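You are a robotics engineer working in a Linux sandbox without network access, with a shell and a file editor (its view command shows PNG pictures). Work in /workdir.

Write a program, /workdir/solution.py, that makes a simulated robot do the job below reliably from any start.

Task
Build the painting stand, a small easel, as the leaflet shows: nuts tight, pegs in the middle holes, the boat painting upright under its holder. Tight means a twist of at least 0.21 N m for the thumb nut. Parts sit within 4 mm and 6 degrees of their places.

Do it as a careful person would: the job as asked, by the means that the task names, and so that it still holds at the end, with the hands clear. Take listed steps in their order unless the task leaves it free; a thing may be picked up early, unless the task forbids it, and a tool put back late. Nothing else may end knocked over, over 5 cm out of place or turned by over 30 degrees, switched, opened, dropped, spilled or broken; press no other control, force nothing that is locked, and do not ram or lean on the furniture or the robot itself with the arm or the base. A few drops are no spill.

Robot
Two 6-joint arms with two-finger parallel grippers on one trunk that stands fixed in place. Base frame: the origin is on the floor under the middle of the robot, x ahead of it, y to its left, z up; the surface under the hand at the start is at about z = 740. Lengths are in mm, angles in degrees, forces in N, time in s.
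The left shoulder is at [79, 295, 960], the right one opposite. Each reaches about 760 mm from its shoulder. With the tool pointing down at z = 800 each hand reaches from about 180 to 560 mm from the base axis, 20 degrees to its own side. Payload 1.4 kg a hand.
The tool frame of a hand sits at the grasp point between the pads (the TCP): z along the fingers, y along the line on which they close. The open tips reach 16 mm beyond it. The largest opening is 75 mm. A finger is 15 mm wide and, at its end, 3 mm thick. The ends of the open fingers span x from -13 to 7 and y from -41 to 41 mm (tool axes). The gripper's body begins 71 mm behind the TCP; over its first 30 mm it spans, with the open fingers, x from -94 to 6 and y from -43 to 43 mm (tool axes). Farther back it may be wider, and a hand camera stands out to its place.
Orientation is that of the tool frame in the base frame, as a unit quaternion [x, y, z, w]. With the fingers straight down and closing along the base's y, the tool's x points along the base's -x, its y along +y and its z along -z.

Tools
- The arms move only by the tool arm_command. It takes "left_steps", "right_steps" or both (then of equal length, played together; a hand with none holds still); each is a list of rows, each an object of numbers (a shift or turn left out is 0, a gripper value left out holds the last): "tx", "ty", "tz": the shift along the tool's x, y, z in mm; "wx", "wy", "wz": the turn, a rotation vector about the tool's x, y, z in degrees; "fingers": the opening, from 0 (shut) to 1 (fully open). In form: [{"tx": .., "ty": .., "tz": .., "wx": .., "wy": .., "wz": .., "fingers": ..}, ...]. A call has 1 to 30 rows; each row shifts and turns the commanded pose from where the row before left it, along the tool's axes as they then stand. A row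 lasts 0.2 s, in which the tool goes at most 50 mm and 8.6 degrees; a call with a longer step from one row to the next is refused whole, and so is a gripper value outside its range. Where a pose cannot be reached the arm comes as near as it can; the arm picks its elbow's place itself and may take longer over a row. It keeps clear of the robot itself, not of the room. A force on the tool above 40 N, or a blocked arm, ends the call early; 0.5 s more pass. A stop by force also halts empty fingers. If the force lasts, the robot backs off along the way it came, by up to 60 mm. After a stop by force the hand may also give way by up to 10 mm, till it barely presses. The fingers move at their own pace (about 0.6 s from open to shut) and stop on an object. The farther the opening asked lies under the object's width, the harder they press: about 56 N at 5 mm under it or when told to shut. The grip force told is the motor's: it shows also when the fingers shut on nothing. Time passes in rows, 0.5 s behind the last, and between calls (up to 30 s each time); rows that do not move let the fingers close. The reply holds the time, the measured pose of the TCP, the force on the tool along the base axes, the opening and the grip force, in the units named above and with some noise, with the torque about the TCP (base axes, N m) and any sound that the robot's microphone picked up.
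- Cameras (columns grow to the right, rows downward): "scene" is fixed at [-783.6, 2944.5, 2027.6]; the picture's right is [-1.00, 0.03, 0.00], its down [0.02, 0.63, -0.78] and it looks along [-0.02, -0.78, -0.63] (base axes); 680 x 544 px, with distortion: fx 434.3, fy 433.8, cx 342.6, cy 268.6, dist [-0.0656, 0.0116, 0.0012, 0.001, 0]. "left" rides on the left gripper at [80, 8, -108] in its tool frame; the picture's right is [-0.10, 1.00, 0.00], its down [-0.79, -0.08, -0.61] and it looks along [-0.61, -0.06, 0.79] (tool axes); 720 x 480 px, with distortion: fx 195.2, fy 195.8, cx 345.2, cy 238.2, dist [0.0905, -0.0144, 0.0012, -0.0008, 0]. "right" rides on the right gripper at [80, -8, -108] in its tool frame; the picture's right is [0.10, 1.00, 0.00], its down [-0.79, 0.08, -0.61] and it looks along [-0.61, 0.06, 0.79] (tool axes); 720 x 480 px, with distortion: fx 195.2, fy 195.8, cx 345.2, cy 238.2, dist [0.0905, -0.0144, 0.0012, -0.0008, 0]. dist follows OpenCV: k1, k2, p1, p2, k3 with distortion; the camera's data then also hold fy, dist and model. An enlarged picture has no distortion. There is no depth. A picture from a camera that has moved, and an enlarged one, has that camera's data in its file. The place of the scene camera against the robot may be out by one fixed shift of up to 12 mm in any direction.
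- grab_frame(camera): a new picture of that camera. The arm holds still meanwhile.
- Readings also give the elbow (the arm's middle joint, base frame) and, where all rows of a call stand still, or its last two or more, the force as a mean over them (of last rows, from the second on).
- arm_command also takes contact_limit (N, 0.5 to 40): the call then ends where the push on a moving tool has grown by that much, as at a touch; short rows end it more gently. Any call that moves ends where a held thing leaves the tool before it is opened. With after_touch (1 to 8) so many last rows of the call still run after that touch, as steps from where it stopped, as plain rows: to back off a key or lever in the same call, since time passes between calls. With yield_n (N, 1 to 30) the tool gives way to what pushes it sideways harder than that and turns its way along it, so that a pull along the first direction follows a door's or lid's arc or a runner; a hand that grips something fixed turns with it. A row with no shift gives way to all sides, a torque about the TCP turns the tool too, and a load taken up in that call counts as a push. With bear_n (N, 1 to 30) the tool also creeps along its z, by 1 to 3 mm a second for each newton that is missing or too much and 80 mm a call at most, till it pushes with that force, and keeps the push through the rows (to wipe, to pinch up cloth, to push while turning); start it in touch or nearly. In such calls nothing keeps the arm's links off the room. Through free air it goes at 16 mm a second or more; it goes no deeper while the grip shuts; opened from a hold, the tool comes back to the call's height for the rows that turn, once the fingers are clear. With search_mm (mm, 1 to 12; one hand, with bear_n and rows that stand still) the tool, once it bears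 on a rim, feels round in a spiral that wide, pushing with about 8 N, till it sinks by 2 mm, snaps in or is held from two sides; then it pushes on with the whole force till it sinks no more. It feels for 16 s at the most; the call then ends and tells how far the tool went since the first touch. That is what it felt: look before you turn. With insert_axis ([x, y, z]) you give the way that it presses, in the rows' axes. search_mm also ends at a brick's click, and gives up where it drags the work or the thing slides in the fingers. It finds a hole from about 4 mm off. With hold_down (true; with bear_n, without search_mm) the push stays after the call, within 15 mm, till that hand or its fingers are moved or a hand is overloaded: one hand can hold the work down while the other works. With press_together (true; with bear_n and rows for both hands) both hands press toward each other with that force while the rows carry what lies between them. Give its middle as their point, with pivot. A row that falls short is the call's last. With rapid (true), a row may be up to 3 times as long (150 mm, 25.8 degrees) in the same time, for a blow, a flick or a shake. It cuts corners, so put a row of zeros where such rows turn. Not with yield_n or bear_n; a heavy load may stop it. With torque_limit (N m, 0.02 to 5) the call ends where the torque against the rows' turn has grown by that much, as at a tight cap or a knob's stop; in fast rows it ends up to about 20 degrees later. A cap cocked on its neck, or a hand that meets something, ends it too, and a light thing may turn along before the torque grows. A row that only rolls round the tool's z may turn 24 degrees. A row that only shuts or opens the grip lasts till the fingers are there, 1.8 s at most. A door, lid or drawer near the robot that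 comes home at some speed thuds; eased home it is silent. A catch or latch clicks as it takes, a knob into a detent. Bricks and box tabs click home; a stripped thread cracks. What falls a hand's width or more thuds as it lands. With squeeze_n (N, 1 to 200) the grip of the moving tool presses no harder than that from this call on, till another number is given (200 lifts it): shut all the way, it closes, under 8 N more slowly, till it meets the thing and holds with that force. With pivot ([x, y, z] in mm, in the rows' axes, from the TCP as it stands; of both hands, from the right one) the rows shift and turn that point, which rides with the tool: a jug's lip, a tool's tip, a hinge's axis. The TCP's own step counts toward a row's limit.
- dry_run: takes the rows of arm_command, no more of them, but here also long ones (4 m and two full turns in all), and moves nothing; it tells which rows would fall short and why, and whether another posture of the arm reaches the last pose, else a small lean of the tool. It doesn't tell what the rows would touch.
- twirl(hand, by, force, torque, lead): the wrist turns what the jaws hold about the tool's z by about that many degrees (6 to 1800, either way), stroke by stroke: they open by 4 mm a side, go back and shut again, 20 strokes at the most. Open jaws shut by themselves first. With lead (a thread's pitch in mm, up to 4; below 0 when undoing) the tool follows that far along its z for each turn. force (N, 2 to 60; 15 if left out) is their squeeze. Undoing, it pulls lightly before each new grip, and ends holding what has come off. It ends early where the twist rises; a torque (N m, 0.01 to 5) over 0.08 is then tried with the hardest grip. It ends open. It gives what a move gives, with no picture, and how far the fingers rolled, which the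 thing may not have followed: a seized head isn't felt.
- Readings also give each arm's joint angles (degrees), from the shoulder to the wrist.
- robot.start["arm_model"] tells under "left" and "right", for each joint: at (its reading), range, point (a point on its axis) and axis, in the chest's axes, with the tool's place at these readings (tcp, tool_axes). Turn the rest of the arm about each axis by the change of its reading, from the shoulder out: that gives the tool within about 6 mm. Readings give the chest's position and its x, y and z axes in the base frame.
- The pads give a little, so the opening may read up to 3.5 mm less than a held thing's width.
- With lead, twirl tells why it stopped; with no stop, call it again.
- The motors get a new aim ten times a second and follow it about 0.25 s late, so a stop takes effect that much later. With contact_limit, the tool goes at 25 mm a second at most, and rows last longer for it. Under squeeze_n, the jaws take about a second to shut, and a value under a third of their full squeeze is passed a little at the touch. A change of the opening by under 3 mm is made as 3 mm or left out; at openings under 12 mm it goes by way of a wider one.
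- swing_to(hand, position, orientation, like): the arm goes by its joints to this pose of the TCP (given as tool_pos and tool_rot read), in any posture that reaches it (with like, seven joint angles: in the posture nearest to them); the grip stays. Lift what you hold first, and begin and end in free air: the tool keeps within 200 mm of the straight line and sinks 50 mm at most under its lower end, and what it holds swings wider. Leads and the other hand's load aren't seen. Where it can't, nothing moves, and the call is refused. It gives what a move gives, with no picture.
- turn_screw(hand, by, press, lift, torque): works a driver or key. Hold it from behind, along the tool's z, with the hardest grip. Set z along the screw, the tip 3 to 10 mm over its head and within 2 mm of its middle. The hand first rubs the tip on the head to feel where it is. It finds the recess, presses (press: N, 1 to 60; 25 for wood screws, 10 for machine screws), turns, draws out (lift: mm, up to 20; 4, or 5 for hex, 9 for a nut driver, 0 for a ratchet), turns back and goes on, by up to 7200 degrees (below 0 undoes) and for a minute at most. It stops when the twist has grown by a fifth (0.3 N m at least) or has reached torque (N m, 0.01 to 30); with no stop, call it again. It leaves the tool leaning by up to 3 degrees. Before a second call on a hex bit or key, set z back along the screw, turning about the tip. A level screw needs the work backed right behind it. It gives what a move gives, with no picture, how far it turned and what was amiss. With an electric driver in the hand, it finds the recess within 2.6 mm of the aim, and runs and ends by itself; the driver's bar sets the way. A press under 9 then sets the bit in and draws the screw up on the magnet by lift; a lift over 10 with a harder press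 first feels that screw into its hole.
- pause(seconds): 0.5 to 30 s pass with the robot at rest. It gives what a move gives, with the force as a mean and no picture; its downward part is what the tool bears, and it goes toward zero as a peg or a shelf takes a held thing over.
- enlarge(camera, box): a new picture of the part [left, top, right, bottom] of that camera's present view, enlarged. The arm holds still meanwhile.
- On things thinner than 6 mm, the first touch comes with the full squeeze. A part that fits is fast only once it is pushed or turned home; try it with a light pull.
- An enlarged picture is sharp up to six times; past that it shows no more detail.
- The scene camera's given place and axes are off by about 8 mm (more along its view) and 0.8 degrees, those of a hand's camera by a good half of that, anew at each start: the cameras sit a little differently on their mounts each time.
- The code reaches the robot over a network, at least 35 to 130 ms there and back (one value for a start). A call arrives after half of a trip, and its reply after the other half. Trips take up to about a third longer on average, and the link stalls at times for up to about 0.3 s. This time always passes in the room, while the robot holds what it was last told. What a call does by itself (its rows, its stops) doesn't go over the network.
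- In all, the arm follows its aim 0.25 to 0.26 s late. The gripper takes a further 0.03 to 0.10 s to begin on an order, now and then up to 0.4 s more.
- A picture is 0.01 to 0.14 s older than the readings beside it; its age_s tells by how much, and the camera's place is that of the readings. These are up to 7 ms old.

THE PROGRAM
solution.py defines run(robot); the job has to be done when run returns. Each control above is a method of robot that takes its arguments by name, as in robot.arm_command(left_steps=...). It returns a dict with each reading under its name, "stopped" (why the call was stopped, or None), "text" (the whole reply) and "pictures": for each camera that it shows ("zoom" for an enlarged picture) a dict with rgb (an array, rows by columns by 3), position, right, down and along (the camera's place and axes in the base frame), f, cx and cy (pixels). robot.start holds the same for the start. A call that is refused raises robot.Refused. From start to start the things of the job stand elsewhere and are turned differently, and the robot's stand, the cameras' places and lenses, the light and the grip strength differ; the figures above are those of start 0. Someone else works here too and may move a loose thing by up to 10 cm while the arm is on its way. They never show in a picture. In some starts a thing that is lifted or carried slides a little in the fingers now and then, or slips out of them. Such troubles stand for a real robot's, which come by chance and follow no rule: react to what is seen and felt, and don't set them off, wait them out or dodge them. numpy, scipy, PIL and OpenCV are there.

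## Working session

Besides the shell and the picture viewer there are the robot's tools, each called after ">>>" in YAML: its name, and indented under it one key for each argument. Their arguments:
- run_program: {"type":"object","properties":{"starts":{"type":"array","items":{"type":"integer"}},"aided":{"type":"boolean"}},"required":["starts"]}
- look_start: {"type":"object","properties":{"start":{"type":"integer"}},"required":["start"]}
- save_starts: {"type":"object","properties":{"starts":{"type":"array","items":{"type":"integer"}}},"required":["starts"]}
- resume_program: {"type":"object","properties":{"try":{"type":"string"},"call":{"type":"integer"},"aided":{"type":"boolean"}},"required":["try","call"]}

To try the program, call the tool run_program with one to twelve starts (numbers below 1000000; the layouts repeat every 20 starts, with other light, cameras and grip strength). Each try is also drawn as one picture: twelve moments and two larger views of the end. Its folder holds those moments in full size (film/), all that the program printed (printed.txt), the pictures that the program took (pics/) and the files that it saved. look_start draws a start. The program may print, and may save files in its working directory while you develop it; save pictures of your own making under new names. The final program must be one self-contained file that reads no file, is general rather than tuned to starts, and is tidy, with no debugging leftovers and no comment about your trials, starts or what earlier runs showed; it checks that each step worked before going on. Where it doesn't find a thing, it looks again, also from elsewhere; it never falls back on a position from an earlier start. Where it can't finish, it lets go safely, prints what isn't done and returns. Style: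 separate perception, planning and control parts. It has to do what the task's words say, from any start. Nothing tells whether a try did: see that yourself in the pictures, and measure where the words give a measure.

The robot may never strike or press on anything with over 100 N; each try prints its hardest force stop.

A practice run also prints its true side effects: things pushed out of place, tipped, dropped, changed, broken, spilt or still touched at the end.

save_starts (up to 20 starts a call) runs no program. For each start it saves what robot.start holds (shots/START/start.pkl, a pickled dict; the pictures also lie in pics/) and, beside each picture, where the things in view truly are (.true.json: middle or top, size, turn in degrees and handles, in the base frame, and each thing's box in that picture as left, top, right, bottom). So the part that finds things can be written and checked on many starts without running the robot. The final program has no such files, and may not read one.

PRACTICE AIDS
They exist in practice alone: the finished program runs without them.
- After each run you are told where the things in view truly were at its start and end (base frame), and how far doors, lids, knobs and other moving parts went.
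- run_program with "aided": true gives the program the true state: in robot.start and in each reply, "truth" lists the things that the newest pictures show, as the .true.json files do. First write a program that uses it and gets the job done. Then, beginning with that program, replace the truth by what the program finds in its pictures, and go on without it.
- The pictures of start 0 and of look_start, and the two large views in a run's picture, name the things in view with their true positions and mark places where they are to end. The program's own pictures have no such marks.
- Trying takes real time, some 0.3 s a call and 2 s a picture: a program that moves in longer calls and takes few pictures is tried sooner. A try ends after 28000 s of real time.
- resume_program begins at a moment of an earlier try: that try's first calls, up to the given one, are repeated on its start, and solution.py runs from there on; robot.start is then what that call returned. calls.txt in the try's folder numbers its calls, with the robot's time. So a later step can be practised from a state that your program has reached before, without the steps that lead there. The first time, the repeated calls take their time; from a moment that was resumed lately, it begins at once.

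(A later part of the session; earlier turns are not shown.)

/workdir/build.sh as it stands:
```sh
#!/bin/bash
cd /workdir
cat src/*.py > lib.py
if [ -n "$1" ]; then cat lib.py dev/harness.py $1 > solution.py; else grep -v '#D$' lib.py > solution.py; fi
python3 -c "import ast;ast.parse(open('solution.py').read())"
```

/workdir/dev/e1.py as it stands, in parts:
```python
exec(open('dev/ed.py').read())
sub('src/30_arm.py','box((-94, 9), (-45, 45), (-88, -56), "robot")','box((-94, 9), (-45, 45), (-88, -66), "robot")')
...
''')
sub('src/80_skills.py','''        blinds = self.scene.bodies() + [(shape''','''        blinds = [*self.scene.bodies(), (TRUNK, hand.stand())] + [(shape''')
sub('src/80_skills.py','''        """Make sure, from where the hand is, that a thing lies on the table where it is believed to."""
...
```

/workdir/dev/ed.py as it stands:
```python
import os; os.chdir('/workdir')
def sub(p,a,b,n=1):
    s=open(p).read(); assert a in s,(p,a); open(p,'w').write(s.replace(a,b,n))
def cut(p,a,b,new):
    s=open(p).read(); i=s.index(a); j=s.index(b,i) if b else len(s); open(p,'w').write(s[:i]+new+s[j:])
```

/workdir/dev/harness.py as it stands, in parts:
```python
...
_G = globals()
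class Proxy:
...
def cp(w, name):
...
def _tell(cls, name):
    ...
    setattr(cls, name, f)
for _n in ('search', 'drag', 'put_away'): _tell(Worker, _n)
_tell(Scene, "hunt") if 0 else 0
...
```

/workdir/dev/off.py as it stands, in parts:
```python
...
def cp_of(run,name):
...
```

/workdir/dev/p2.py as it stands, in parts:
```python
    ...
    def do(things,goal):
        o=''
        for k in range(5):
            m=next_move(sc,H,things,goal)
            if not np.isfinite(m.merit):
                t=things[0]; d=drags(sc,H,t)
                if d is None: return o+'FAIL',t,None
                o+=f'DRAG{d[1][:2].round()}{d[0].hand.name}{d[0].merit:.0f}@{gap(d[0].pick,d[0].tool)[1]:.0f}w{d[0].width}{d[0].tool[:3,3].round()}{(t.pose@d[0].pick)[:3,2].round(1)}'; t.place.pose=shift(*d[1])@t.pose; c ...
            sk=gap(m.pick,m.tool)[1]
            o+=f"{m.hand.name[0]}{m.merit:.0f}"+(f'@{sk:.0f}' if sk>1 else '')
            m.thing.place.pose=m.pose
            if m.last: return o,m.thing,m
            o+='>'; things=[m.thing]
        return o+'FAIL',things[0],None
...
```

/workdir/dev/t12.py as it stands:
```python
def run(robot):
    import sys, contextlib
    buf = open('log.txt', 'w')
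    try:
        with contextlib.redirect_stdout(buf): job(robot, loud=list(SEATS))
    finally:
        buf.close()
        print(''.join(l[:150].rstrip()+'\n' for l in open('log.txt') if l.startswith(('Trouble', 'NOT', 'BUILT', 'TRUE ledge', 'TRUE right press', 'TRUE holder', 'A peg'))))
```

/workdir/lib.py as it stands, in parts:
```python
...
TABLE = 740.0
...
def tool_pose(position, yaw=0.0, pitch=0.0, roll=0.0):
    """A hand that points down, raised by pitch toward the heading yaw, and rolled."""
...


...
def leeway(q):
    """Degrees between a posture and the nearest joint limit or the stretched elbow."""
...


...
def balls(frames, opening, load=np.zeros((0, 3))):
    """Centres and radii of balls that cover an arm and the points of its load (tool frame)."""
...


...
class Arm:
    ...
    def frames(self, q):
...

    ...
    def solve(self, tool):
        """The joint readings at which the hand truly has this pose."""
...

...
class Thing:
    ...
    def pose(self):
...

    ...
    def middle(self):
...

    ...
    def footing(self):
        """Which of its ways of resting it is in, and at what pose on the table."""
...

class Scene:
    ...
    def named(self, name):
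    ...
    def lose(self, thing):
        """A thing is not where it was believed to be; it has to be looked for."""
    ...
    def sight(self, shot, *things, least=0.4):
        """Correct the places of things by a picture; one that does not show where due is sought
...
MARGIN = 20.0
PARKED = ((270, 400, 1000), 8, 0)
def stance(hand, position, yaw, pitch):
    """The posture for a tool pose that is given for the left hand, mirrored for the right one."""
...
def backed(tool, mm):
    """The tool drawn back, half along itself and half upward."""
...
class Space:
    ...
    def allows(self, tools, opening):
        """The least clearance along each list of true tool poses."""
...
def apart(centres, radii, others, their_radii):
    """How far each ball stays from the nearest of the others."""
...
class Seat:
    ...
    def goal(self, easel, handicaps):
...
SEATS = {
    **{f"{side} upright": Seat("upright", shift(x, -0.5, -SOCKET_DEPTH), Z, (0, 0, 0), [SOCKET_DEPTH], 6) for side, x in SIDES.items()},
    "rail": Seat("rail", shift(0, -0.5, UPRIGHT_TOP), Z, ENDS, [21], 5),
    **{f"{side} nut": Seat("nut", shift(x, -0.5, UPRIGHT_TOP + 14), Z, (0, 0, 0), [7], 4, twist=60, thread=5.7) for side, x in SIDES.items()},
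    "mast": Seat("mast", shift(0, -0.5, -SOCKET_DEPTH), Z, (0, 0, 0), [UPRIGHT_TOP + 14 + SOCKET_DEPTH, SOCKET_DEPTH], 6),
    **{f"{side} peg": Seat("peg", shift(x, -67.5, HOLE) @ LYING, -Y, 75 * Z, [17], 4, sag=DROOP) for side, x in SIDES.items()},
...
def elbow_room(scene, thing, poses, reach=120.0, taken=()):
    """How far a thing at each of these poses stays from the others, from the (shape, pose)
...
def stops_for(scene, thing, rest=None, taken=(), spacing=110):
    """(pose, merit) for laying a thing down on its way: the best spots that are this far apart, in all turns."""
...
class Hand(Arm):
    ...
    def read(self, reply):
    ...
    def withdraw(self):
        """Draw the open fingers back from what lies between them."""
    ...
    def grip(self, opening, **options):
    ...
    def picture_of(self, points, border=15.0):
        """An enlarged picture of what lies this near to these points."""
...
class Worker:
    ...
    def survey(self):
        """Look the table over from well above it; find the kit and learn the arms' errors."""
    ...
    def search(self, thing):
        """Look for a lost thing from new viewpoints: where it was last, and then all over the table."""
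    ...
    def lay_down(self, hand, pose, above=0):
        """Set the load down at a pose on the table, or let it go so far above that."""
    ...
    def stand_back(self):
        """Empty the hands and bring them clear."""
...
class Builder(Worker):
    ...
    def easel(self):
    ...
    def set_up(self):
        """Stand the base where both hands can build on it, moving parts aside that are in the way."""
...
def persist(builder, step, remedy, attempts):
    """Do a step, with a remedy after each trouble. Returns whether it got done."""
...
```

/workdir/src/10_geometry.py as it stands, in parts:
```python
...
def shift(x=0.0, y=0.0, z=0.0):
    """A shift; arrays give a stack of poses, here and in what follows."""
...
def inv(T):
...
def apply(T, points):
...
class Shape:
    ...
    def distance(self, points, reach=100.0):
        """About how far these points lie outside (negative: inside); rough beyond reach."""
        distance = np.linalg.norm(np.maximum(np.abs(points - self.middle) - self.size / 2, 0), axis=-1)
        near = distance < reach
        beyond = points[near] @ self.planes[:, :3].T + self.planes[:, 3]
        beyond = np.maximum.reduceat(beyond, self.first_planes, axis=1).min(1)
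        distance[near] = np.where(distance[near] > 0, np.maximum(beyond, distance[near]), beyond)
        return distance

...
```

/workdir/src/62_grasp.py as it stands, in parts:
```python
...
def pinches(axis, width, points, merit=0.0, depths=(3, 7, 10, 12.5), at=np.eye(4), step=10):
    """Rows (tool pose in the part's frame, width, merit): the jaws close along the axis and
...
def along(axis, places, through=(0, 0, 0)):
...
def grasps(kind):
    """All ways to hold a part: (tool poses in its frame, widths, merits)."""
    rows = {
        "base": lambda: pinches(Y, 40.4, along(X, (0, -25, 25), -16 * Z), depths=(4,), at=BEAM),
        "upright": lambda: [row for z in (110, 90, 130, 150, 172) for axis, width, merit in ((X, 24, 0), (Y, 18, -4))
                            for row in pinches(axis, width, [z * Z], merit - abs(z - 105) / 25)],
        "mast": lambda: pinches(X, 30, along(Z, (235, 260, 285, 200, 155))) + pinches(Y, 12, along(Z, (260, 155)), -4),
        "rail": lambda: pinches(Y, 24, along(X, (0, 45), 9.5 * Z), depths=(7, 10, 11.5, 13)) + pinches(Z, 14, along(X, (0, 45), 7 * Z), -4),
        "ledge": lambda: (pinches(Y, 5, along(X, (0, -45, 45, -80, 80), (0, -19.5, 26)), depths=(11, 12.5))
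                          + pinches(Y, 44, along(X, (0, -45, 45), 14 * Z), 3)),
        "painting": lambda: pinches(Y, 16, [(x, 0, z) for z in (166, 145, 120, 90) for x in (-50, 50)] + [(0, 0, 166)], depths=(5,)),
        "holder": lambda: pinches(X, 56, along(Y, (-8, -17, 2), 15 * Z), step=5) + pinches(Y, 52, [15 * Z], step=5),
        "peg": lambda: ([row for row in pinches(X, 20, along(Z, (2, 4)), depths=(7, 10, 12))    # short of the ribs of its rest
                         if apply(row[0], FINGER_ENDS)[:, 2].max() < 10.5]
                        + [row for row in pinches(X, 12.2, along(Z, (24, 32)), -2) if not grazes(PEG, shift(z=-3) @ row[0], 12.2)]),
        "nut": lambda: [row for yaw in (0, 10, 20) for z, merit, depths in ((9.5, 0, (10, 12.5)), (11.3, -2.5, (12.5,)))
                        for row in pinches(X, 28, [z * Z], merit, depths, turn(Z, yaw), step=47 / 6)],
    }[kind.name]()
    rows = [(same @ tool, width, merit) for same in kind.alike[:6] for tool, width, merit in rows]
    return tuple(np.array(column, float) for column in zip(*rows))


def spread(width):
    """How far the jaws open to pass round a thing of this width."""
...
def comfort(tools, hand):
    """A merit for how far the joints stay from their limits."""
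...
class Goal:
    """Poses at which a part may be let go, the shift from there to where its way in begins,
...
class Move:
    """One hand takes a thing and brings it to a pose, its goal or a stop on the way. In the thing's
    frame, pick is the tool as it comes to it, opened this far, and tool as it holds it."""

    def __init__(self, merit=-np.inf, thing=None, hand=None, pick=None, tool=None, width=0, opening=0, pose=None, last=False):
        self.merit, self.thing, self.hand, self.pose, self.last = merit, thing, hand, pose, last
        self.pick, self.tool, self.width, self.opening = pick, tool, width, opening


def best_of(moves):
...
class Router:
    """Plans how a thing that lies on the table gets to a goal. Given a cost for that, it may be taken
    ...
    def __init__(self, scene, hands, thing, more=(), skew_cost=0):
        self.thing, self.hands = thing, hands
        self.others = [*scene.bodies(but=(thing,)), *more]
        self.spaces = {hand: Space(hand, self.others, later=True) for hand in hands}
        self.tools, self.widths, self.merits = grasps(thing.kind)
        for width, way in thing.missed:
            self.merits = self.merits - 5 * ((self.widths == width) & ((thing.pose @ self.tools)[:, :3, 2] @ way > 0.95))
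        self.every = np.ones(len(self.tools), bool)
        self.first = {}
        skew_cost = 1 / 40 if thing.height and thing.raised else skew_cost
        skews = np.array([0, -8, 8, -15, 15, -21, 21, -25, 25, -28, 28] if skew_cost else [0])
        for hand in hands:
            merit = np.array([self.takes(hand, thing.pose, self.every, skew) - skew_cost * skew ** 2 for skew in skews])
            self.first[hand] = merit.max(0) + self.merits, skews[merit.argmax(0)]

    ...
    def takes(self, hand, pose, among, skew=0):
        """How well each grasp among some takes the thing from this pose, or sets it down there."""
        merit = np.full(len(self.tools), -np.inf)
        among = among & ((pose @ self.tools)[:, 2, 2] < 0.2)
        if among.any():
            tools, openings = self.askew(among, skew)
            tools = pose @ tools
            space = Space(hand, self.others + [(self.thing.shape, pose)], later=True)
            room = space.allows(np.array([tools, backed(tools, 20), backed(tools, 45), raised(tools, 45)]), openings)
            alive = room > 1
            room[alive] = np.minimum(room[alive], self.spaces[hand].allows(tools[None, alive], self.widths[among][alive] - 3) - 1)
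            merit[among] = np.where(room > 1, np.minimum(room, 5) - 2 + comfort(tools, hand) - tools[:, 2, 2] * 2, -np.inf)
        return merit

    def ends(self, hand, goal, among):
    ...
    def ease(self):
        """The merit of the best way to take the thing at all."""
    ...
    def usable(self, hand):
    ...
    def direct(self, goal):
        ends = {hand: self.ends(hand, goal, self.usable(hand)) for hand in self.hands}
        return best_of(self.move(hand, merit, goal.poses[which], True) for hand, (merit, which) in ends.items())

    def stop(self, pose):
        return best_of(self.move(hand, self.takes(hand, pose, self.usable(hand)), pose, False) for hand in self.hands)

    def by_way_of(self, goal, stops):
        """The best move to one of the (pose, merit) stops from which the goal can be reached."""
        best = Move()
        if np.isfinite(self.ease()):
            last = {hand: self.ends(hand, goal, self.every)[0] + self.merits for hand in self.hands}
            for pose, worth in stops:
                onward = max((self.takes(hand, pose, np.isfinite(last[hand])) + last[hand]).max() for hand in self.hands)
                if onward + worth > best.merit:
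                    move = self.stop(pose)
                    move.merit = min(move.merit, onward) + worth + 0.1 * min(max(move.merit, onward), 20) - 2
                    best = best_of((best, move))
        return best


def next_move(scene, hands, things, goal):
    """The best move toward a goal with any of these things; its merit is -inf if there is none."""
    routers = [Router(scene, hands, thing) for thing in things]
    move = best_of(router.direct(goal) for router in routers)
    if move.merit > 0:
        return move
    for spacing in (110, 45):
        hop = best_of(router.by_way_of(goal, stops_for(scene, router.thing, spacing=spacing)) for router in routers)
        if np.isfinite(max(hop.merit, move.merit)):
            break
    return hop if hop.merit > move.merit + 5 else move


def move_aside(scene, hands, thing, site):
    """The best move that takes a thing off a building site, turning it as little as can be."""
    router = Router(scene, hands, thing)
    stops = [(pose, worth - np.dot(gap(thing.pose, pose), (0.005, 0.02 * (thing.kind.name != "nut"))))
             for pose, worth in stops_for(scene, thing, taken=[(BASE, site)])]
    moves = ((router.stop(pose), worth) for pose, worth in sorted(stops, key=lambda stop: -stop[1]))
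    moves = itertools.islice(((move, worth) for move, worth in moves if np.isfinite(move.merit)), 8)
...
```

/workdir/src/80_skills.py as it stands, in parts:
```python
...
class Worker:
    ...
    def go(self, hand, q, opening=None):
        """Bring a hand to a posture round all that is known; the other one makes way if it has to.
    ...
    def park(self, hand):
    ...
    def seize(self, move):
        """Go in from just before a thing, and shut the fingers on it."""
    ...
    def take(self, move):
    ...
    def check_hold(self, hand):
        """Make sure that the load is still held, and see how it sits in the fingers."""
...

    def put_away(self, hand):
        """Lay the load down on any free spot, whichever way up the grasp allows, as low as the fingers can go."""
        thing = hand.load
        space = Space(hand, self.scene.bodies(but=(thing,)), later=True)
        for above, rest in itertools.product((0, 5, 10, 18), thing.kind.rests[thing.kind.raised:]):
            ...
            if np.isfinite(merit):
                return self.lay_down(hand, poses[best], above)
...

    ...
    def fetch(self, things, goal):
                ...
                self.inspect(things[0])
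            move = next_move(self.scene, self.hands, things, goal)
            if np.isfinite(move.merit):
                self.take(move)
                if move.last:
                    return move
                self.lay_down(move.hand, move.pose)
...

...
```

```bash
cd /workdir && cp -r src src_v11 && python3 - <<'E'
exec(open('dev/ed.py').read())
sub('src/62_grasp.py','''    frame, pick is the tool as it comes to it, opened this far, and tool as it holds it."""
''','''    frame, pick is the tool as it comes to it, opened this far, and tool as it holds it.
    A stop may be in the air; then is the move of the other hand that takes it over there."""
''')
sub('src/62_grasp.py','''        self.pick, self.tool, self.width, self.opening = pick, tool, width, opening
''','''        self.pick, self.tool, self.width, self.opening, self.then = pick, tool, width, opening, None
''')
sub('src/62_grasp.py','''        self.thing, self.hands = thing, hands
        self.others''','''        self.scene, self.thing, self.hands = scene, thing, hands
        self.others''')
sub('src/62_grasp.py','''        return best


def next_move(scene, hands, things, goal):''','''        return best

    def meeting_room(self, hand, grasp, others_grasp, poses):
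        """The least clearance of a hand that comes up to the thing while the other one holds it at each of these poses."""
        way, opening = np.array([backed(poses @ self.tools[grasp], mm) for mm in (0, 12, 25, 45)]), spread(self.widths[grasp])
        centres, radii = balls(hand.frames(hand.solve(way)), opening)
        other = balls(hand.other.frames(hand.other.solve(poses @ self.tools[others_grasp])), self.widths[others_grasp])
        gaps = np.minimum(self.thing.shape.distance(apply(inv(poses), centres), 60), apart(centres, 0, *other) - 2)
        return np.minimum((gaps - 1.5 * radii + 1).min((0, 2)), self.spaces[hand].allows(way, opening) - MARGIN)

    def by_air(self, giver, goal, rng, count=40000):
        """The best move that holds the thing out over a free spot, for the other hand to take it from any side."""
        taker, (last, which) = giver.other, self.ends(giver.other, goal, self.every)
        merits = self.first[giver][0], last + self.merits
        if self.thing.height or not np.isfinite(merits).any(1).all():
            return Move()
        gives, takes = (rng.choice(len(merit), count, p=softmax(merit / 3)) for merit in merits)
        poses = shift(*rng.uniform((260, -300, 860), (600, 300, 1100), (count, 3)).T)
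        poses[:, :3, :3] = Rotation.from_quat(rng.normal(size=(count, 4))).as_matrix()
        poses = poses @ shift(*-self.thing.shape.middle)
        merit = merits[0][gives] + merits[1][takes] - (poses[:, 2, 3] - TABLE) / 100
        for hand, tools in ((giver, poses @ self.tools[gives]), (taker, poses @ self.tools[takes])):
            merit += np.where((leeway(hand.solve(tools)) > 8) & (tools[:, 2, 2] < 0.4), comfort(tools, hand), -np.inf)
        for part in np.array_split(np.argsort(-merit)[:1000], 10):
            room = np.min([self.meeting_room(giver, gives[part], takes[part], poses[part]),
                           self.meeting_room(taker, takes[part], gives[part], poses[part]),
                           elbow_room(self.scene, self.thing, poses[part], 40) - MARGIN], axis=0)
            merit[part] += np.where(room > 1, 1000 + 2 * np.minimum(room, 5), 0)
        k = merit.argmax()
        if merit[k] < 500:
            return Move()
        move = self.move(giver, np.where(np.arange(len(last)) == gives[k], merit[k] - 1000 - merits[0][gives[k]], -np.inf), poses[k], False)
        tool, width = self.tools[takes[k]], self.widths[takes[k]]
        move.then = Move(move.merit, self.thing, taker, tool, tool, width, spread(width), goal.poses[which[takes[k]]], True)
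        return move


def next_move(scene, hands, things, goal, rng):''')
sub('src/62_grasp.py','''            break
    return hop if hop.merit > move.merit + 5 else move
''','''            return hop if hop.merit > move.merit + 5 else move
    return best_of(router.by_air(hand, goal, rng) for router in routers for hand in hands)
''')
sub('src/62_grasp.py','''        "nut": lambda: [row for yaw in (0, 10, 20) for z, merit, depths in ((9.5, 0, (10, 12.5)), (11.3, -2.5, (12.5,)))
''','''        "nut": lambda: [row for yaw in (0, 10, 20) for z, merit, depths in ((9.5, 0, (10, 12.5)), (11.3, -2.5, (12.5,)), (7, -2.5, (12.5,)))
''')
sub('src/62_grasp.py','''                          + pinches(Y, 44, along(X, (0, -45, 45), 14 * Z), 3)),''','''                          + pinches(Y, 44, along(X, (0, -45, 45), 14 * Z), 3)
                          + [row for y, z, width in ((15, 14, 12), (-19.5, 18.5, 21))
                             for row in pinches(Z, width, along(X, (-50, 50), (0, y, z)), -6, depths=(7,), step=15)]),''')
sub('src/80_skills.py','''            move = next_move(self.scene, self.hands, things, goal)
            if np.isfinite(move.merit):
                self.take(move)
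                if move.last:
''','''            move = next_move(self.scene, self.hands, things, goal, self.rng)
            if np.isfinite(move.merit):
                self.take(move)
                if move.then:
                    return self.pass_on(move)
                if move.last:
''')
sub('src/80_skills.py','''    def put_away(self, hand):''','''    def pass_on(self, move):
        """Hold the load out, and let the other hand take it over. Returns that hand's move."""
        giver, taker, thing = move.hand, move.hand.other, move.thing
        self.go(giver, giver.solve(move.pose @ inv(thing.place.pose)))
        self.check_hold(giver)
        self.go(taker, taker.solve(backed(thing.pose @ move.then.pick, 45)), move.then.opening)
        self.scene.sight(taker.picture_of(thing.corners), thing)
        self.seize(move.then)
        giver.load = None
        giver.grip(move.opening)
        giver.withdraw()
        self.park(giver)
        self.check_hold(taker)
        return move.then

    def put_away(self, hand):''')
E
./build.sh dev/t12.py; cat dev/sim.py | head -40; sed -i 's/next_move(sc,H,things,goal)/next_move(sc,H,things,goal,np.random.default_rng(0))/' dev/p2.py
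cat > dev/r5.py <<'E'
from off import *
import resource
rng=np.random.default_rng(0)
for run in sys.argv[1:]:
  for cpn,name,rests in (('rail','left nut',(1,)),('right peg','ledge',(1,2,3)),('painting','holder',(1,2,4)),('right upright','rail',(1,)),('right nut','mast',(1,)),('base','left upright',(1,))):
    for r in rests:
        w=cp_of(run,cpn); sc=w.scene; seat=SEATS[name]; t=sc.named(seat.kind.name)[0]
        for h in w.hands: h.q=stance(h,*PARKED)
        t.place.pose=t.footing()[1]@t.kind.rests[r]; t0=time.time()
        m=next_move(sc,w.hands,[t],seat.goal(w.easel.pose,{}),rng)
        o=f'{run[4:]} {name} r{r} at {t.middle[:2].round()} m={m.merit:.1f} last={m.last} {time.time()-t0:.0f}s'
        if m.then:
            o+=f' AIR {m.hand.name} {apply(m.pose,t.shape.middle).round()} {(m.pose@m.tool)[:3,2]} {(m.pose@m.then.tool)[:3,2]} w {m.width} {m.then.width}'
        elif not np.isfinite(m.merit): o+=f' ease {Router(sc,w.hands,t).ease():.1f}'
        print(o)
print(resource.getrusage(0).ru_maxrss/1e3)
E
cd dev; (OMP_NUM_THREADS=1 python3 r5.py 049_start123 > /tmp/a.txt 2>&1 &  OMP_NUM_THREADS=1 python3 r5.py 049_start114 > /tmp/b.txt 2>&1; wait); cat /tmp/a.txt /tmp/b.txt
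```

```text
from util import *
import lib
class FH(Arm):
    def __init__(s,n):
        super().__init__(SIDE[n],shift(80,8*SIDE[n],-108)@frame((-.1*SIDE[n],1,0),(-.61,-.06*SIDE[n],.79))); s.name=n; s.load=None; s.bound=(); s.width=75; s.q=joints(s.side,tool_pose((270,s.side*400,1000),s.side*15,0))
def world(L):
    H=[FH('left'),FH('right')]; H[0].other,H[1].other=H[1],H[0]
    sc=Scene(H); tr=truth(L)
    def add(k,T): sc.add(Thing(KINDS[k],T,doubt(1,1)))
    for n,k in (('easel base','base'),('easel upright','upright'),('easel mast','mast'),('cross rail','rail'),('canvas ledge','ledge'),('canvas holder','holder'),('boat painting','painting'),('thumb nut','nut'),('peg rest','peg rest'),('leaflet','leaflet')):
        for t in tr.get(n,[]):
            T=shift(*t['centre'][:2],TABLE)@turn(Z,t['yaw']+(180 if k in('upright','mast') else 0))
            add(k,T@KINDS[k].rests[0])
            if k=='painting': add('painting rest',T)
            if k=='peg rest':
                for R in RACKED: add('peg',T@R)
    return sc,H
if __name__=='__main__':
  site=shift(400,-20,TABLE)@turn(Z,-90)
  for L in map(int,sys.argv[1:]):
    sc,H=world(L); e=sc.named('base')[0]; e.place.pose=site; o=''; t0=time.time()
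    for name,seat in SEATS.items():
        best=None
        for t in sc.named(seat.kind.name):
            r=Router(sc,H,t); f=r.first(); m=r.direct(seat.goal(site),f)
            if best is None or m.merit>best[0].merit: best=m,t,max(v.max() for v in f.values())
        m,t,fm=best
        o+=f" {name.replace('left ','l').replace('right ','r')[:4]}:"+(f"{m.hand.name[0]}{m.merit:.0f}" if np.isfinite(m.merit) else 'HOP' if np.isfinite(fm) else 'NOGRASP')
        sc.things.remove(t); e.shape=e.shape.joined(t.shape,seat.pose)
    print(L,round(time.time()-t0),o,flush=True)
start123 left nut r1 at [ 268. -128.] m=3.5 last=False 24s AIR left [461. 217. 927.] [ 0.8 -0.5 -0.2] [ 0.1  0.8 -0.6] w 28.0 28.0
start123 ledge r1 at [548. 334.] m=-inf last=False 8s ease 0.5
start123 ledge r2 at [548. 334.] m=5.9 last=False 9s AIR left [ 369. -291.  976.] [ 0.2 -0.9 -0.4] [ 0.6  0.4 -0.7] w 21.0 5.0
start123 ledge r3 at [548. 334.] m=-inf last=False 2s ease -inf
start123 holder r1 at [ 317. -379.] m=-inf last=False 5s ease 2.7
start123 holder r2 at [ 317. -379.] m=11.9 last=False 2s
start123 holder r4 at [ 317. -379.] m=-inf last=False 6s ease 6.5
start123 rail r1 at [457. 331.] m=7.7 last=True 0s
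start123 mast r1 at [283. 460.] m=13.7 last=False 14s AIR left [ 549.  -79. 1061.] [ 0.9 -0.4  0.1] [0.3 0.9 0.3] w 12.0 30.0
start123 left upright r1 at [317. 308.] m=5.6 last=True 1s
701.292
start114 left nut r1 at [ 175. -559.] m=4.6 last=False 26s AIR right [ 317.   62. 1048.] [ 0.2  0.7 -0.7] [-0.2 -0.9 -0.5] w 28.0 28.0
start114 ledge r1 at [455. 160.] m=4.9 last=False 9s AIR left [ 359.  155. 1069.] [ 1.   0.1 -0.2] [-0.1  1.  -0.1] w 12.0 5.0
start114 ledge r2 at [455. 160.] m=6.4 last=False 9s AIR left [296. 125. 939.] [ 0.  -0.7 -0.7] [ 0.3  0.7 -0.7] w 21.0 5.0
start114 ledge r3 at [456. 160.] m=-inf last=False 2s ease -inf
start114 holder r1 at [ 186. -432.] m=-inf last=False 5s ease 2.2
start114 holder r2 at [ 186. -432.] m=-inf last=False 5s ease 6.5
start114 holder r4 at [ 186. -432.] m=5.9 last=False 1s
start114 rail r1 at [385. 179.] m=6.7 last=True 0s
start114 mast r1 at [190. 154.] m=-inf last=False 12s ease 2.1
start114 left upright r1 at [276. 154.] m=7.0 last=True 0s
725.608
```

```bash
cd /workdir && python3 - <<'E'
exec(open('dev/ed.py').read())
sub('src/62_grasp.py','''                          + pinches(Y, 44, along(X, (0, -45, 45), 14 * Z), 3)
''','''                          + pinches(Y, 44, along(X, (0, -45, 45), 14 * Z), 3)
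                          + pinches(Y, 44, along(X, (-70, 0, 70), 10.5 * Z), -4, depths=(12.5,))
''')
sub('src/62_grasp.py','''        if among.any():
            merit[among], which[among] = goal.merit(self.spaces[hand], self.tools[among], self.widths[among])
''','''        for first in range(0, among.sum(), 1000):
            part = np.flatnonzero(among)[first:first + 1000]
            merit[part], which[part] = goal.merit(self.spaces[hand], self.tools[part], self.widths[part])
''')
sub('src/62_grasp.py','''            merit[part] += np.where(room > 1, 1000''','''            DBG.append((np.isfinite(merit[part]),self.meeting_room(giver, gives[part], takes[part], poses[part]),self.meeting_room(taker, takes[part], gives[part], poses[part]),elbow_room(self.scene, self.thing, poses[part], 40) - MARGIN,self.widths[gives[part]]==self.widths[takes[part]],np.full(100,np.isfinite(merit).sum())))  #D
            merit[part] += np.where(room > 1, 1000''')
E
./build.sh dev/t12.py; cat > dev/r6.py <<'E'
from off import *
import off
rng=np.random.default_rng(0)
for run,cpn,name,r in (('123','painting','holder',1),('123','painting','holder',4),('114','painting','holder',1),('114','painting','holder',2),('123','right peg','ledge',1),('123','right peg','ledge',3),('114','right peg','ledge',3),('114','right nut','mast',1)):
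        w=cp_of('049_start'+run,cpn); sc=w.scene; seat=SEATS[name]; t=sc.named(seat.kind.name)[0]
        for h in w.hands: h.q=stance(h,*PARKED)
        t.place.pose=t.footing()[1]@t.kind.rests[r]; R=Router(sc,w.hands,t); g=seat.goal(w.easel.pose,{})
        for h in w.hands:
            off.DBG=D=[]
            m=R.by_air(h,g,rng); l=np.isfinite(R.ends(h.other,g,R.every)[0]); u=R.usable(h)
            o=f'{run} {name} r{r} {h.name} gives {u.sum()} {set(R.widths[u].tolist())} takes {l.sum()} {set(R.widths[l].tolist())} m={m.merit:.1f}'
            if D:
                f,a,b,c,same,n=np.hstack(D); f=f>0; o+=f' reach {n[0]:.0f} a {(a[f]>1).sum()} b {(b[f]>1).sum()} ab {((a>1)&(b>1))[f].sum()} c {(c[f]>1).sum()} same {same[f].sum():.0f}'
            print(o)
E
cd dev; OMP_NUM_THREADS=1 python3 r6.py
```

```text
123 holder r1 left gives 0 set() takes 58 {56.0, 52.0} m=-inf
123 holder r1 right gives 77 {56.0, 52.0} takes 44 {56.0, 52.0} m=-inf reach 258 a 29 b 8 ab 0 c 95 same 108
123 holder r4 left gives 0 set() takes 58 {56.0, 52.0} m=-inf
123 holder r4 right gives 55 {52.0} takes 44 {56.0, 52.0} m=-inf reach 596 a 0 b 0 ab 0 c 223 same 578
114 holder r1 left gives 0 set() takes 27 {56.0} m=-inf
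114 holder r1 right gives 19 {56.0, 52.0} takes 23 {56.0, 52.0} m=11.7 reach 173 a 6 b 14 ab 2 c 97 same 144
114 holder r2 left gives 0 set() takes 27 {56.0} m=-inf
114 holder r2 right gives 68 {56.0} takes 23 {56.0, 52.0} m=-inf reach 98 a 1 b 12 ab 0 c 56 same 4
123 ledge r1 left gives 16 {12.0} takes 58 {5.0} m=-inf reach 97 a 8 b 4 ab 0 c 5 same 0
123 ledge r1 right gives 0 set() takes 56 {5.0} m=-inf
123 ledge r3 left gives 36 {44.0} takes 58 {5.0} m=-inf reach 111 a 18 b 4 ab 1 c 14 same 0
123 ledge r3 right gives 0 set() takes 56 {5.0} m=-inf
114 ledge r3 left gives 25 {44.0} takes 57 {5.0} m=-inf reach 176 a 73 b 7 ab 3 c 37 same 0
114 ledge r3 right gives 0 set() takes 47 {5.0} m=-inf
114 mast r1 left gives 78 {12.0} takes 456 {30.0} m=-inf reach 299 a 34 b 33 ab 7 c 28 same 0
114 mast r1 right gives 0 set() takes 96 {30.0} m=-inf
```

```bash
cd /workdir && python3 - <<'E'
exec(open('dev/ed.py').read())
cut('src/62_grasp.py','    def meeting_room(','def next_move(','''    def meeting_room(self, hand, grasp, others_grasp, poses):
        """The least clearance of a hand that comes up to the thing while the other one holds it at each of these poses."""
        way, opening = np.array([backed(poses @ self.tools[grasp], mm) for mm in (0, 12, 25, 45)]), spread(self.widths[grasp])
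        centres, radii = balls(hand.frames(hand.solve(way)), opening)
        other = balls(hand.other.frames(hand.other.solve(poses @ self.tools[others_grasp])), self.widths[others_grasp])
        gaps = np.minimum(self.thing.shape.distance(apply(inv(poses), centres), 60), apart(centres, 0, *other) - 2)
        return np.minimum((gaps - 1.3 * radii).min((0, 2)), self.spaces[hand].allows(way, opening) - MARGIN / 2)

    def meeting(self, giver, grasp_merits, rng, count=30000):
        """The best of many random ways for both hands to hold the thing over a free spot: (merit, giver's grasp, taker's grasp, pose)."""
        gives, takes = (rng.choice(len(merit), count, p=softmax(merit / 4)) for merit in grasp_merits)
        x, y, z, yaw, pitch, roll = rng.uniform((260, -300, 850, -20, 0, -120), (600, 300, 1100, 120, 110, 120), (count, 6)).T
        poses = tool_pose((x, y, z), -giver.side * yaw, pitch, roll) @ inv(self.tools)[gives]
        merit = grasp_merits[0][gives] + grasp_merits[1][takes] - (z - TABLE) / 100
        for hand, tools in ((giver, poses @ self.tools[gives]), (giver.other, poses @ self.tools[takes])):
            merit += np.where((leeway(hand.solve(tools)) > 8) & (tools[:, 2, 2] < 0.4), comfort(tools, hand), -np.inf)
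        best = np.argsort(-merit)[:500]
        best = best[np.argsort(-np.where(elbow_room(self.scene, self.thing, poses[best], 30) > 10, merit[best], -np.inf))[:150]]
        gives, takes, poses = gives[best], takes[best], poses[best]
        room = np.min([self.meeting_room(giver, gives, takes, poses), self.meeting_room(giver.other, takes, gives, poses),
                       elbow_room(self.scene, self.thing, poses, 30) - 10], axis=0)
        DBG.append((np.isfinite(merit).sum(),(room>1).sum()))  #D
        merit = np.where(room > 1, merit[best] + 2 * np.minimum(room, 5), -np.inf)
        return max(zip(merit, gives, takes, poses), key=lambda each: each[0])

    def by_air(self, giver, rng):
        """The best move that holds the thing out for the other hand, which takes it
        from any side and lays it down on its own half of the table, the right way up."""
        taker, (first, _) = giver.other, self.first[giver]
        stops = [pose for pose, _ in stops_for(self.scene, self.thing) if taker.side * pose[1, 3] > 0][:12]
        if self.thing.height or not stops or not self.usable(giver).any():
            return Move()
        last, which = self.ends(taker, Goal(stops), self.every)
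        if not np.isfinite(last).any():
            return Move()
        merit, give, take, pose = max((self.meeting(giver, (first, last + self.merits), rng) for _ in range(12)), key=lambda each: each[0])
        move = self.move(giver, np.where(np.arange(len(first)) == give, merit - first[give], -np.inf), pose, False)
        move.then = Move(merit, self.thing, taker, self.tools[take], self.tools[take], self.widths[take], spread(self.widths[take]), stops[which[take]])
        return move


''')
sub('src/62_grasp.py','router.by_air(hand, goal, rng)','router.by_air(hand, rng)')
sub('src/80_skills.py','''                if move.then:
                    return self.pass_on(move)
                if move.last:
                    return move
''','''                if move.last:
                    return move
                if move.then:
                    move = self.pass_on(move)
''')
E
./build.sh dev/t12.py; cat > dev/r6.py <<'E'
from off import *
import off,resource
rng=np.random.default_rng(0)
run=sys.argv[1]
for cpn,name,r in (('rail','left nut',1),('painting','holder',1),('painting','holder',2),('painting','holder',4),('right peg','ledge',1),('right peg','ledge',2),('right peg','ledge',3),('right nut','mast',1)):
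        w=cp_of('049_start'+run,cpn); sc=w.scene; seat=SEATS[name]; t=sc.named(seat.kind.name)[0]
        for h in w.hands: h.q=stance(h,*PARKED)
        t.place.pose=t.footing()[1]@t.kind.rests[r]; R=Router(sc,w.hands,t)
        for h in w.hands:
            off.DBG=D=[]; t0=time.time()
            m=R.by_air(h,rng); u=R.usable(h)
            if not u.any(): continue
            o=f'{run} {name} r{r} {h.name} gives {u.sum()} m={m.merit:.1f} {np.sum(D,0)} {time.time()-t0:.0f}s'
            if m.then: o+=f' {apply(m.pose,t.shape.middle).round()} {(m.pose@m.tool)[:3,2]} {(m.pose@m.then.tool)[:3,2]} w {m.width} {m.then.width}'
            print(o)
print(resource.getrusage(0).ru_maxrss/1e3)
E
cd dev; (OMP_NUM_THREADS=1 python3 r6.py 123 > /tmp/a.txt 2>&1 &  OMP_NUM_THREADS=1 python3 r6.py 114 > /tmp/b.txt 2>&1; wait); cat /tmp/a.txt /tmp/b.txt
```

```text
123 left nut r1 left gives 26 m=7.5 [2166   70] 5s [462. 184. 891.] [ 0.4 -0.9 -0.2] [-0.4  0.9 -0. ] w 28.0 28.0
123 left nut r1 right gives 40 m=7.8 [4111  101] 5s [502.  86. 890.] [-0.1  1.   0. ] [ 0.2 -0.8 -0.6] w 28.0 28.0
123 holder r1 right gives 77 m=13.0 [4125   16] 6s [459. -12. 967.] [ 0.2  0.9 -0.3] [-0.1 -0.9 -0.4] w 56.0 56.0
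123 holder r2 right gives 320 m=-inf [18757     0] 6s [568. -71. 855.] [ 0.6 -0.7 -0.2] [ 0.8 -0.4 -0.5] w 56.0 56.0
123 holder r4 right gives 55 m=-inf [23922     0] 6s [541. -35. 858.] [ 0.7 -0.2 -0.7] [ 0.6 -0.3 -0.7] w 56.0 52.0
123 ledge r1 left gives 16 m=20.0 [15035    23] 8s [ 603.  157. 1016.] [ 0.7 -0.7  0. ] [ 0.7  0.7 -0.2] w 12.0 44.0
123 ledge r2 left gives 16 m=19.3 [14922    29] 8s [ 575.  -28. 1058.] [ 0.5 -0.9 -0. ] [ 0.8  0.4 -0.4] w 21.0 44.0
123 ledge r3 left gives 36 m=16.2 [4120   21] 8s [ 271. -109. 1078.] [ 0.2 -1.  -0.2] [-0.1  0.9 -0.5] w 44.0 44.0
123 mast r1 left gives 142 m=7.6 [1940    1] 7s [ 326. -274.  859.] [-0.2 -0.7 -0.6] [-0.   0.7 -0.7] w 12.0 30.0
730.692
114 left nut r1 right gives 150 m=7.9 [4140  117] 6s [531.  30. 869.] [ 0.3  0.9 -0.3] [ 0.  -1.  -0.3] w 28.0 28.0
114 holder r1 right gives 19 m=14.1 [5362    8] 6s [513. -79. 902.] [ 0.1  1.  -0.2] [-0.1 -1.  -0.2] w 56.0 56.0
114 holder r2 right gives 68 m=-inf [8933    0] 6s [ 550. -139.  863.] [ 0.2 -1.   0.1] [ 0.2 -0.9 -0.4] w 56.0 56.0
114 holder r4 right gives 34 m=-inf [27065     0] 6s [377.  92. 851.] [ 0.4 -0.4 -0.8] [ 0.4  0.2 -0.9] w 56.0 52.0
114 ledge r1 left gives 19 m=16.7 [13520    36] 8s [400. 131. 993.] [ 0.2 -1.  -0.2] [ 1.   0.2 -0.2] w 12.0 44.0
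114 ledge r1 right gives 1 m=13.6 [3236    7] 7s [278. 248. 844.] [-0.   0.8 -0.6] [-0.4 -0.5 -0.7] w 12.0 44.0
114 ledge r2 left gives 18 m=19.2 [16922    53] 8s [ 539. -150. 1065.] [ 0.5 -0.9  0. ] [ 0.8  0.4 -0.5] w 21.0 44.0
114 ledge r2 right gives 1 m=16.9 [28252   124] 8s [482. 289. 941.] [0.8 0.5 0.2] [ 0.4 -0.7 -0.6] w 21.0 44.0
114 ledge r3 left gives 25 m=17.3 [3865   28] 8s [511. -32. 964.] [ 0.1 -1.   0. ] [-0.1  0.9 -0.4] w 44.0 44.0
114 mast r1 left gives 78 m=12.4 [6497   86] 6s [ 503.   -9. 1189.] [ 0.8 -0.5  0.2] [0.5 0.8 0.2] w 12.0 30.0
771.76
```

```bash
cd /workdir && cat > dev/r7.py <<'E'
from off import *
import off,resource
rs=lambda: round(resource.getrusage(0).ru_maxrss/1e3)
off.DBG=[]
rng=np.random.default_rng(0); print('start',rs())
w=cp_of('049_start123','rail'); print('cp',rs()); sc=w.scene; seat=SEATS['left nut']; t=sc.named('nut')[0]
t.place.pose=t.footing()[1]@t.kind.rests[1]; R=Router(sc,w.hands,t); print('router',rs())
R.by_air(w.hands[0],rng); print('air',rs())
w=cp_of('049_start123','right peg'); print('cp',rs()); sc=w.scene; t=sc.named('ledge')[0]
t.place.pose=t.footing()[1]@t.kind.rests[3]; R=Router(sc,w.hands,t); print('router',rs()); stops_for(sc,t); print('stops',rs())
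R.by_air(w.hands[0],rng); print('air',rs())
E
cd dev; OMP_NUM_THREADS=1 python3 r7.py
```

```text
start 110
cp 142
router 169
air 220
cp 220
router 242
stops 377
air 581
```

```bash
cd /workdir && python3 - <<'E'
exec(open('dev/ed.py').read())
sub('src/10_geometry.py','''        beyond = points[near] @ self.planes[:, :3].T + self.planes[:, 3]
        beyond = np.maximum.reduceat(beyond, self.first_planes, axis=1).min(1)
''','''        parts = (part @ self.planes[:, :3].T + self.planes[:, 3] for part in np.array_split(points[near], near.sum() // 4000 + 1))
        beyond = np.concatenate([np.maximum.reduceat(part, self.first_planes, axis=1).min(1) for part in parts])
''')
s=open('src/62_grasp.py').read()
open('src/62_grasp.py','w').write(''.join(l for l in s.splitlines(True) if 'DBG' not in l))
sub('dev/harness.py',"for _n in ('search', 'drag', 'put_away'): _tell(Worker, _n)","for _n in ('search', 'drag', 'put_away', 'pass_on'): _tell(Worker, _n)")
E
cat > dev/t13.py <<'E'
def truly(R, word):
    T = R.grab_frame(camera='scene').get('truth') or []
    T += [t for c in ('left', 'right') for t in R.grab_frame(camera=c).get('truth') or []]
    print('TRUE', word, {(*np.round(t['centre']).astype(int).tolist(), t.get('tilt')) for t in T if t['name'].endswith(word)})
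def flips(robot):
    R = Proxy(robot); w = Builder(R); w.survey(); w.set_up(); cp(w, 'base')
    for name, r in (('nut', 1), ('ledge', 3), ('holder', 1)):
      try:
        for t in w.scene.named(name):
            real = stops_for
            _G['stops_for'] = lambda sc, th, rest=None, **k: real(sc, th, th.kind.rests[r], **k)
            router = Router(w.scene, w.hands, t)
            m = best_of(router.by_air(h, w.rng) for h in w.hands)
            _G['stops_for'] = real
            if np.isfinite(m.merit): break
        else:
            print('NOT flippable', name); continue
        print('FLIP', name, apply(m.pose, t.shape.middle).round(), m.width, m.then.width)
        w.take(m); m = w.pass_on(m); w.lay_down(m.hand, m.pose); w.stand_back(); truly(R, name)
        w.scene.lose(t); w.search(t); print('FOUND', name, 'rest', t.footing()[0], t.middle.round())
        m = next_move(w.scene, w.hands, [t], Goal([p for p, _ in stops_for(w.scene, t)][:6]), w.rng)
        if not np.isfinite(m.merit): print('NOT back', name); continue
        w.take(m)
        if m.then:
            print('FLIP back', name, apply(m.pose, t.shape.middle).round(), m.width, m.then.width); m = w.pass_on(m)
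        w.lay_down(m.hand, m.pose); w.stand_back(); truly(R, name)
        w.scene.lose(t); w.search(t); print('FOUND', name, 'rest', t.footing()[0], t.middle.round())
      except (Trouble, R.Refused) as e:
        print('Trouble:', e); truly(R, name); persist(w, w.recover, lambda: None, 2)
def run(robot):
    import sys, contextlib
    buf = open('log.txt', 'w')
    try:
        with contextlib.redirect_stdout(buf): flips(robot)
    finally:
        buf.close()
        print(''.join(l[:150].rstrip()+'\n' for l in open('log.txt') if l.startswith(('Trouble', 'NOT', 'TRUE', 'FLIP', 'FOUND'))))
E
./build.sh dev/t13.py; cd dev;  OMP_NUM_THREADS=1 python3 r7.py | tail -1
```

```text
air 293
```

>>> run_program:
  starts: [3,14,10]
  aided: true

```text
start 3: the program ran to its end; ended at 659 s after 283 calls; force stops 0; side effects: none; picture: runs/050_start3/film.png
truly, at the start (base frame, mm): easel base middle [413.0, 52.0, 775.0], turned -91.0 degrees; easel upright middle [325.0, 309.0, 749.0], turned -5.0 degrees; ledge peg middle [446.0, -153.0, 758.0], turned -121.0 degrees; easel upright middle [392.0, 344.0, 749.0], turned -5.0 degrees; ledge peg middle [414.0, -205.0, 758.0], turned -121.0 degrees; easel mast middle [242.0, 322.0, 746.0], turned -5.0 degrees; cross rail middle [464.0, 332.0, 747.0], turned -100.0 degrees; canvas ledge middle [556.0, 336.0, 755.0], turned -88.0 degrees; canvas holder middle [328.0, -379.0, 751.0], turned -25.0 degrees; boat painting middle [564.0, -225.0, 836.0], turned -88.0 degrees; thumb nut middle [277.0, -128.0, 747.0], turned 91.0 degrees; thumb nut middle [486.0, -305.0, 747.0], turned 173.0 degrees; peg rest middle [426.0, -176.0, 749.0], turned -121.0 degrees; slotted rest middle [564.0, -225.0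, 755.0], turned -88.0 degrees
truly, at the end (base frame, mm): easel base middle [335.0, 62.0, 775.0], turned -97.0 degrees; easel upright middle [325.0, 309.0, 749.0], turned -5.0 degrees; ledge peg middle [446.0, -153.0, 758.0], turned -121.0 degrees; easel upright middle [392.0, 344.0, 749.0], turned -5.0 degrees; ledge peg middle [414.0, -205.0, 758.0], turned -121.0 degrees; easel mast middle [296.0, 460.0, 746.0], turned -30.0 degrees; cross rail middle [464.0, 332.0, 747.0], turned -100.0 degrees; canvas ledge middle [549.0, 338.0, 755.0], turned -90.0 degrees; canvas holder middle [549.0, 100.0, 752.0], turned -150.0 degrees; boat painting middle [564.0, -225.0, 836.0], turned -88.0 degrees; thumb nut middle [367.0, -98.0, 747.0], turned 150.0 degrees; thumb nut middle [486.0, -305.0, 747.0], turned 173.0 degrees; peg rest middle [426.0, -176.0, 749.0], turned -121.0 degrees; slotted rest middle [564.0, -225.0, 755.0], turned -88.0 degrees; leaflet middle [748.0, 302.0, 873.0], turned -78.0 degrees
FLIP nut [541. 129. 908.] 28.0 28.0
Trouble: the grip on the nut is amiss
TRUE nut {(486, -305, 747, 0), (549, 129, 907, 73)}
FLIP ledge [ 476.   83. 1005.] 44.0 44.0
TRUE ledge {(403, -460, 750, 166)}
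FOUND ledge rest 3 [ 395. -461.  750.]
FLIP back ledge [533. 180. 975.] 44.0 44.0
TRUE ledge {(549, 338, 755, 0)}
FOUND ledge rest 0 [538. 337. 754.]
FLIP holder [537.  89. 996.] 56.0 56.0
TRUE holder {(549, 100, 752, 180)}
FOUND holder rest 2 [327. 255. 766.]
Trouble: the holder is not where it was
TRUE holder {(549, 100, 752, 180)}

start 14: the program ran to its end; ended at 591 s after 265 calls; force stops 0; side effects: none; picture: runs/050_start14/film.png
truly, at the start (base frame, mm): easel base middle [380.0, -141.0, 775.0], turned -3.0 degrees; easel upright middle [291.0, 152.0, 749.0], turned -2.0 degrees; ledge peg middle [329.0, -347.0, 758.0], turned -124.0 degrees; easel upright middle [338.0, 170.0, 749.0], turned -2.0 degrees; ledge peg middle [296.0, -397.0, 758.0], turned -124.0 degrees; easel mast middle [206.0, 152.0, 746.0], turned -9.0 degrees; cross rail middle [400.0, 177.0, 747.0], turned -93.0 degrees; canvas ledge middle [471.0, 158.0, 755.0], turned 85.0 degrees; canvas holder middle [201.0, -434.0, 751.0], turned -166.0 degrees; boat painting middle [494.0, -432.0, 836.0], turned -98.0 degrees; thumb nut middle [195.0, -281.0, 747.0], turned -96.0 degrees; thumb nut middle [191.0, -559.0, 747.0], turned 70.0 degrees; peg rest middle [309.0, -369.0, 749.0], turned -124.0 degrees; slotted rest middle [494.0, -432.0, 755.0], turned -98.0 degrees
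truly, at the end (base frame, mm): easel base middle [336.0, -124.0, 775.0], turned -90.0 degrees; easel upright middle [291.0, 152.0, 749.0], turned -2.0 degrees; ledge peg middle [329.0, -347.0, 758.0], turned -124.0 degrees; easel upright middle [338.0, 170.0, 749.0], turned -2.0 degrees; ledge peg middle [296.0, -397.0, 758.0], turned -124.0 degrees; easel mast middle [206.0, 152.0, 746.0], turned -9.0 degrees; cross rail middle [400.0, 177.0, 747.0], turned -93.0 degrees; canvas ledge middle [481.0, 334.0, 755.0], turned -90.0 degrees; canvas holder middle [373.0, -462.0, 751.0], turned 150.0 degrees; boat painting middle [494.0, -432.0, 836.0], turned -98.0 degrees; thumb nut middle [195.0, -281.0, 747.0], turned -96.0 degrees; thumb nut middle [550.0, -223.0, 747.0], turned 71.0 degrees; peg rest middle [309.0, -369.0, 749.0], turned -124.0 degrees
FLIP nut [480. -11. 872.] 28.0 28.0
TRUE nut {(195, -281, 747, 0), (406, 377, 747, 180)}
FOUND nut rest 1 [393. 381. 749.]
FLIP back nut [ 529. -220. 1017.] 28.0 28.0
TRUE nut {(195, -281, 747, 0), (550, -223, 747, 0)}
FOUND nut rest 0 [ 539. -219.  747.]
FLIP ledge [ 523. -133.  890.] 44.0 44.0
TRUE ledge {(406, -382, 750, 166)}
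FOUND ledge rest 3 [ 392. -380.  750.]
FLIP back ledge [538.  71. 967.] 44.0 44.0
TRUE ledge {(481, 334, 755, 0)}
FOUND ledge rest 0 [468. 339. 754.]
FLIP holder [ 482.   65. 1057.] 56.0 56.0
Trouble: the grip on the holder is amiss
TRUE holder {(495, 60, 1052, 116)}

start 10: the program crashed; ended at 92 s after 50 calls; force stops 0; side effects: none; picture: runs/050_start10/film.png
truly, at the start (base frame, mm): easel base middle [438.0, -50.0, 775.0], turned -86.0 degrees; easel upright middle [327.0, 247.0, 749.0], turned -2.0 degrees; ledge peg middle [397.0, -265.0, 758.0], turned -88.0 degrees; easel upright middle [380.0, 245.0, 749.0], turned 1.0 degrees; ledge peg middle [399.0, -326.0, 758.0], turned -88.0 degrees; easel mast middle [251.0, 206.0, 746.0], turned 9.0 degrees; cross rail middle [430.0, 251.0, 747.0], turned -94.0 degrees; canvas ledge middle [508.0, 241.0, 755.0], turned 91.0 degrees; canvas holder middle [363.0, -515.0, 751.0], turned -113.0 degrees; boat painting middle [627.0, -272.0, 836.0], turned -100.0 degrees; thumb nut middle [504.0, -276.0, 747.0], turned -79.0 degrees; thumb nut middle [433.0, -430.0, 747.0], turned -51.0 degrees; peg rest middle [394.0, -296.0, 749.0], turned -88.0 degrees
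truly, at the end (base frame, mm): easel base middle [522.0, -32.0, 775.0], turned -87.0 degrees; easel upright middle [327.0, 247.0, 749.0], turned -2.0 degrees; ledge peg middle [397.0, -265.0, 758.0], turned -88.0 degrees; easel upright middle [380.0, 245.0, 749.0], turned 1.0 degrees; ledge peg middle [399.0, -326.0, 758.0], turned -88.0 degrees; easel mast middle [254.0, 258.0, 746.0], turned -1.0 degrees; cross rail middle [430.0, 251.0, 747.0], turned -94.0 degrees; canvas ledge middle [508.0, 241.0, 755.0], turned 91.0 degrees; canvas holder middle [363.0, -515.0, 751.0], turned -113.0 degrees; boat painting middle [627.0, -272.0, 836.0], turned -100.0 degrees; thumb nut middle [504.0, -276.0, 747.0], turned -79.0 degrees; thumb nut middle [433.0, -430.0, 747.0], turned -51.0 degrees; peg rest middle [394.0, -296.0, 749.0], turned -88.0 degrees; slotted rest middle [627.0, -272.0, 755.0], turned -100.0 degrees; leaflet middle [743.0, 164.0, 873.0], turned -75.0 degrees

Traceback (most recent call last):
  File "solution.py", line 2859, in run
    with contextlib.redirect_stdout(buf): flips(robot)
                                          ~~~~~^^^^^^^
  File "solution.py", line 2831, in flips
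    R = Proxy(robot); w = Builder(R); w.survey(); w.set_up(); cp(w, 'base')
                                                  ~~~~~~~~^^
  File "solution.py", line 2318, in set_up
    move = self.fetch([self.easel], Goal(site))
  File "solution.py", line 2203, in fetch
    self.take(move)
    ~~~~~~~~~^^^^^^
  File "solution.py", line 2782, in _t
    _take(w, move)
    ~~~~~^^^^^^^^^
  File "solution.py", line 2111, in take
    self.come_up(move)
    ~~~~~~~~~~~~^^^^^^
  File "solution.py", line 2107, in come_up
    self.confirm(move.hand, move.thing)
    ~~~~~~~~~~~~^^^^^^^^^^^^^^^^^^^^^^^
  File "solution.py", line 2086, in confirm
    raise Trouble(f"the {thing.kind.name} is not where it was")
<run_path>.Trouble: the base is not where it was
```

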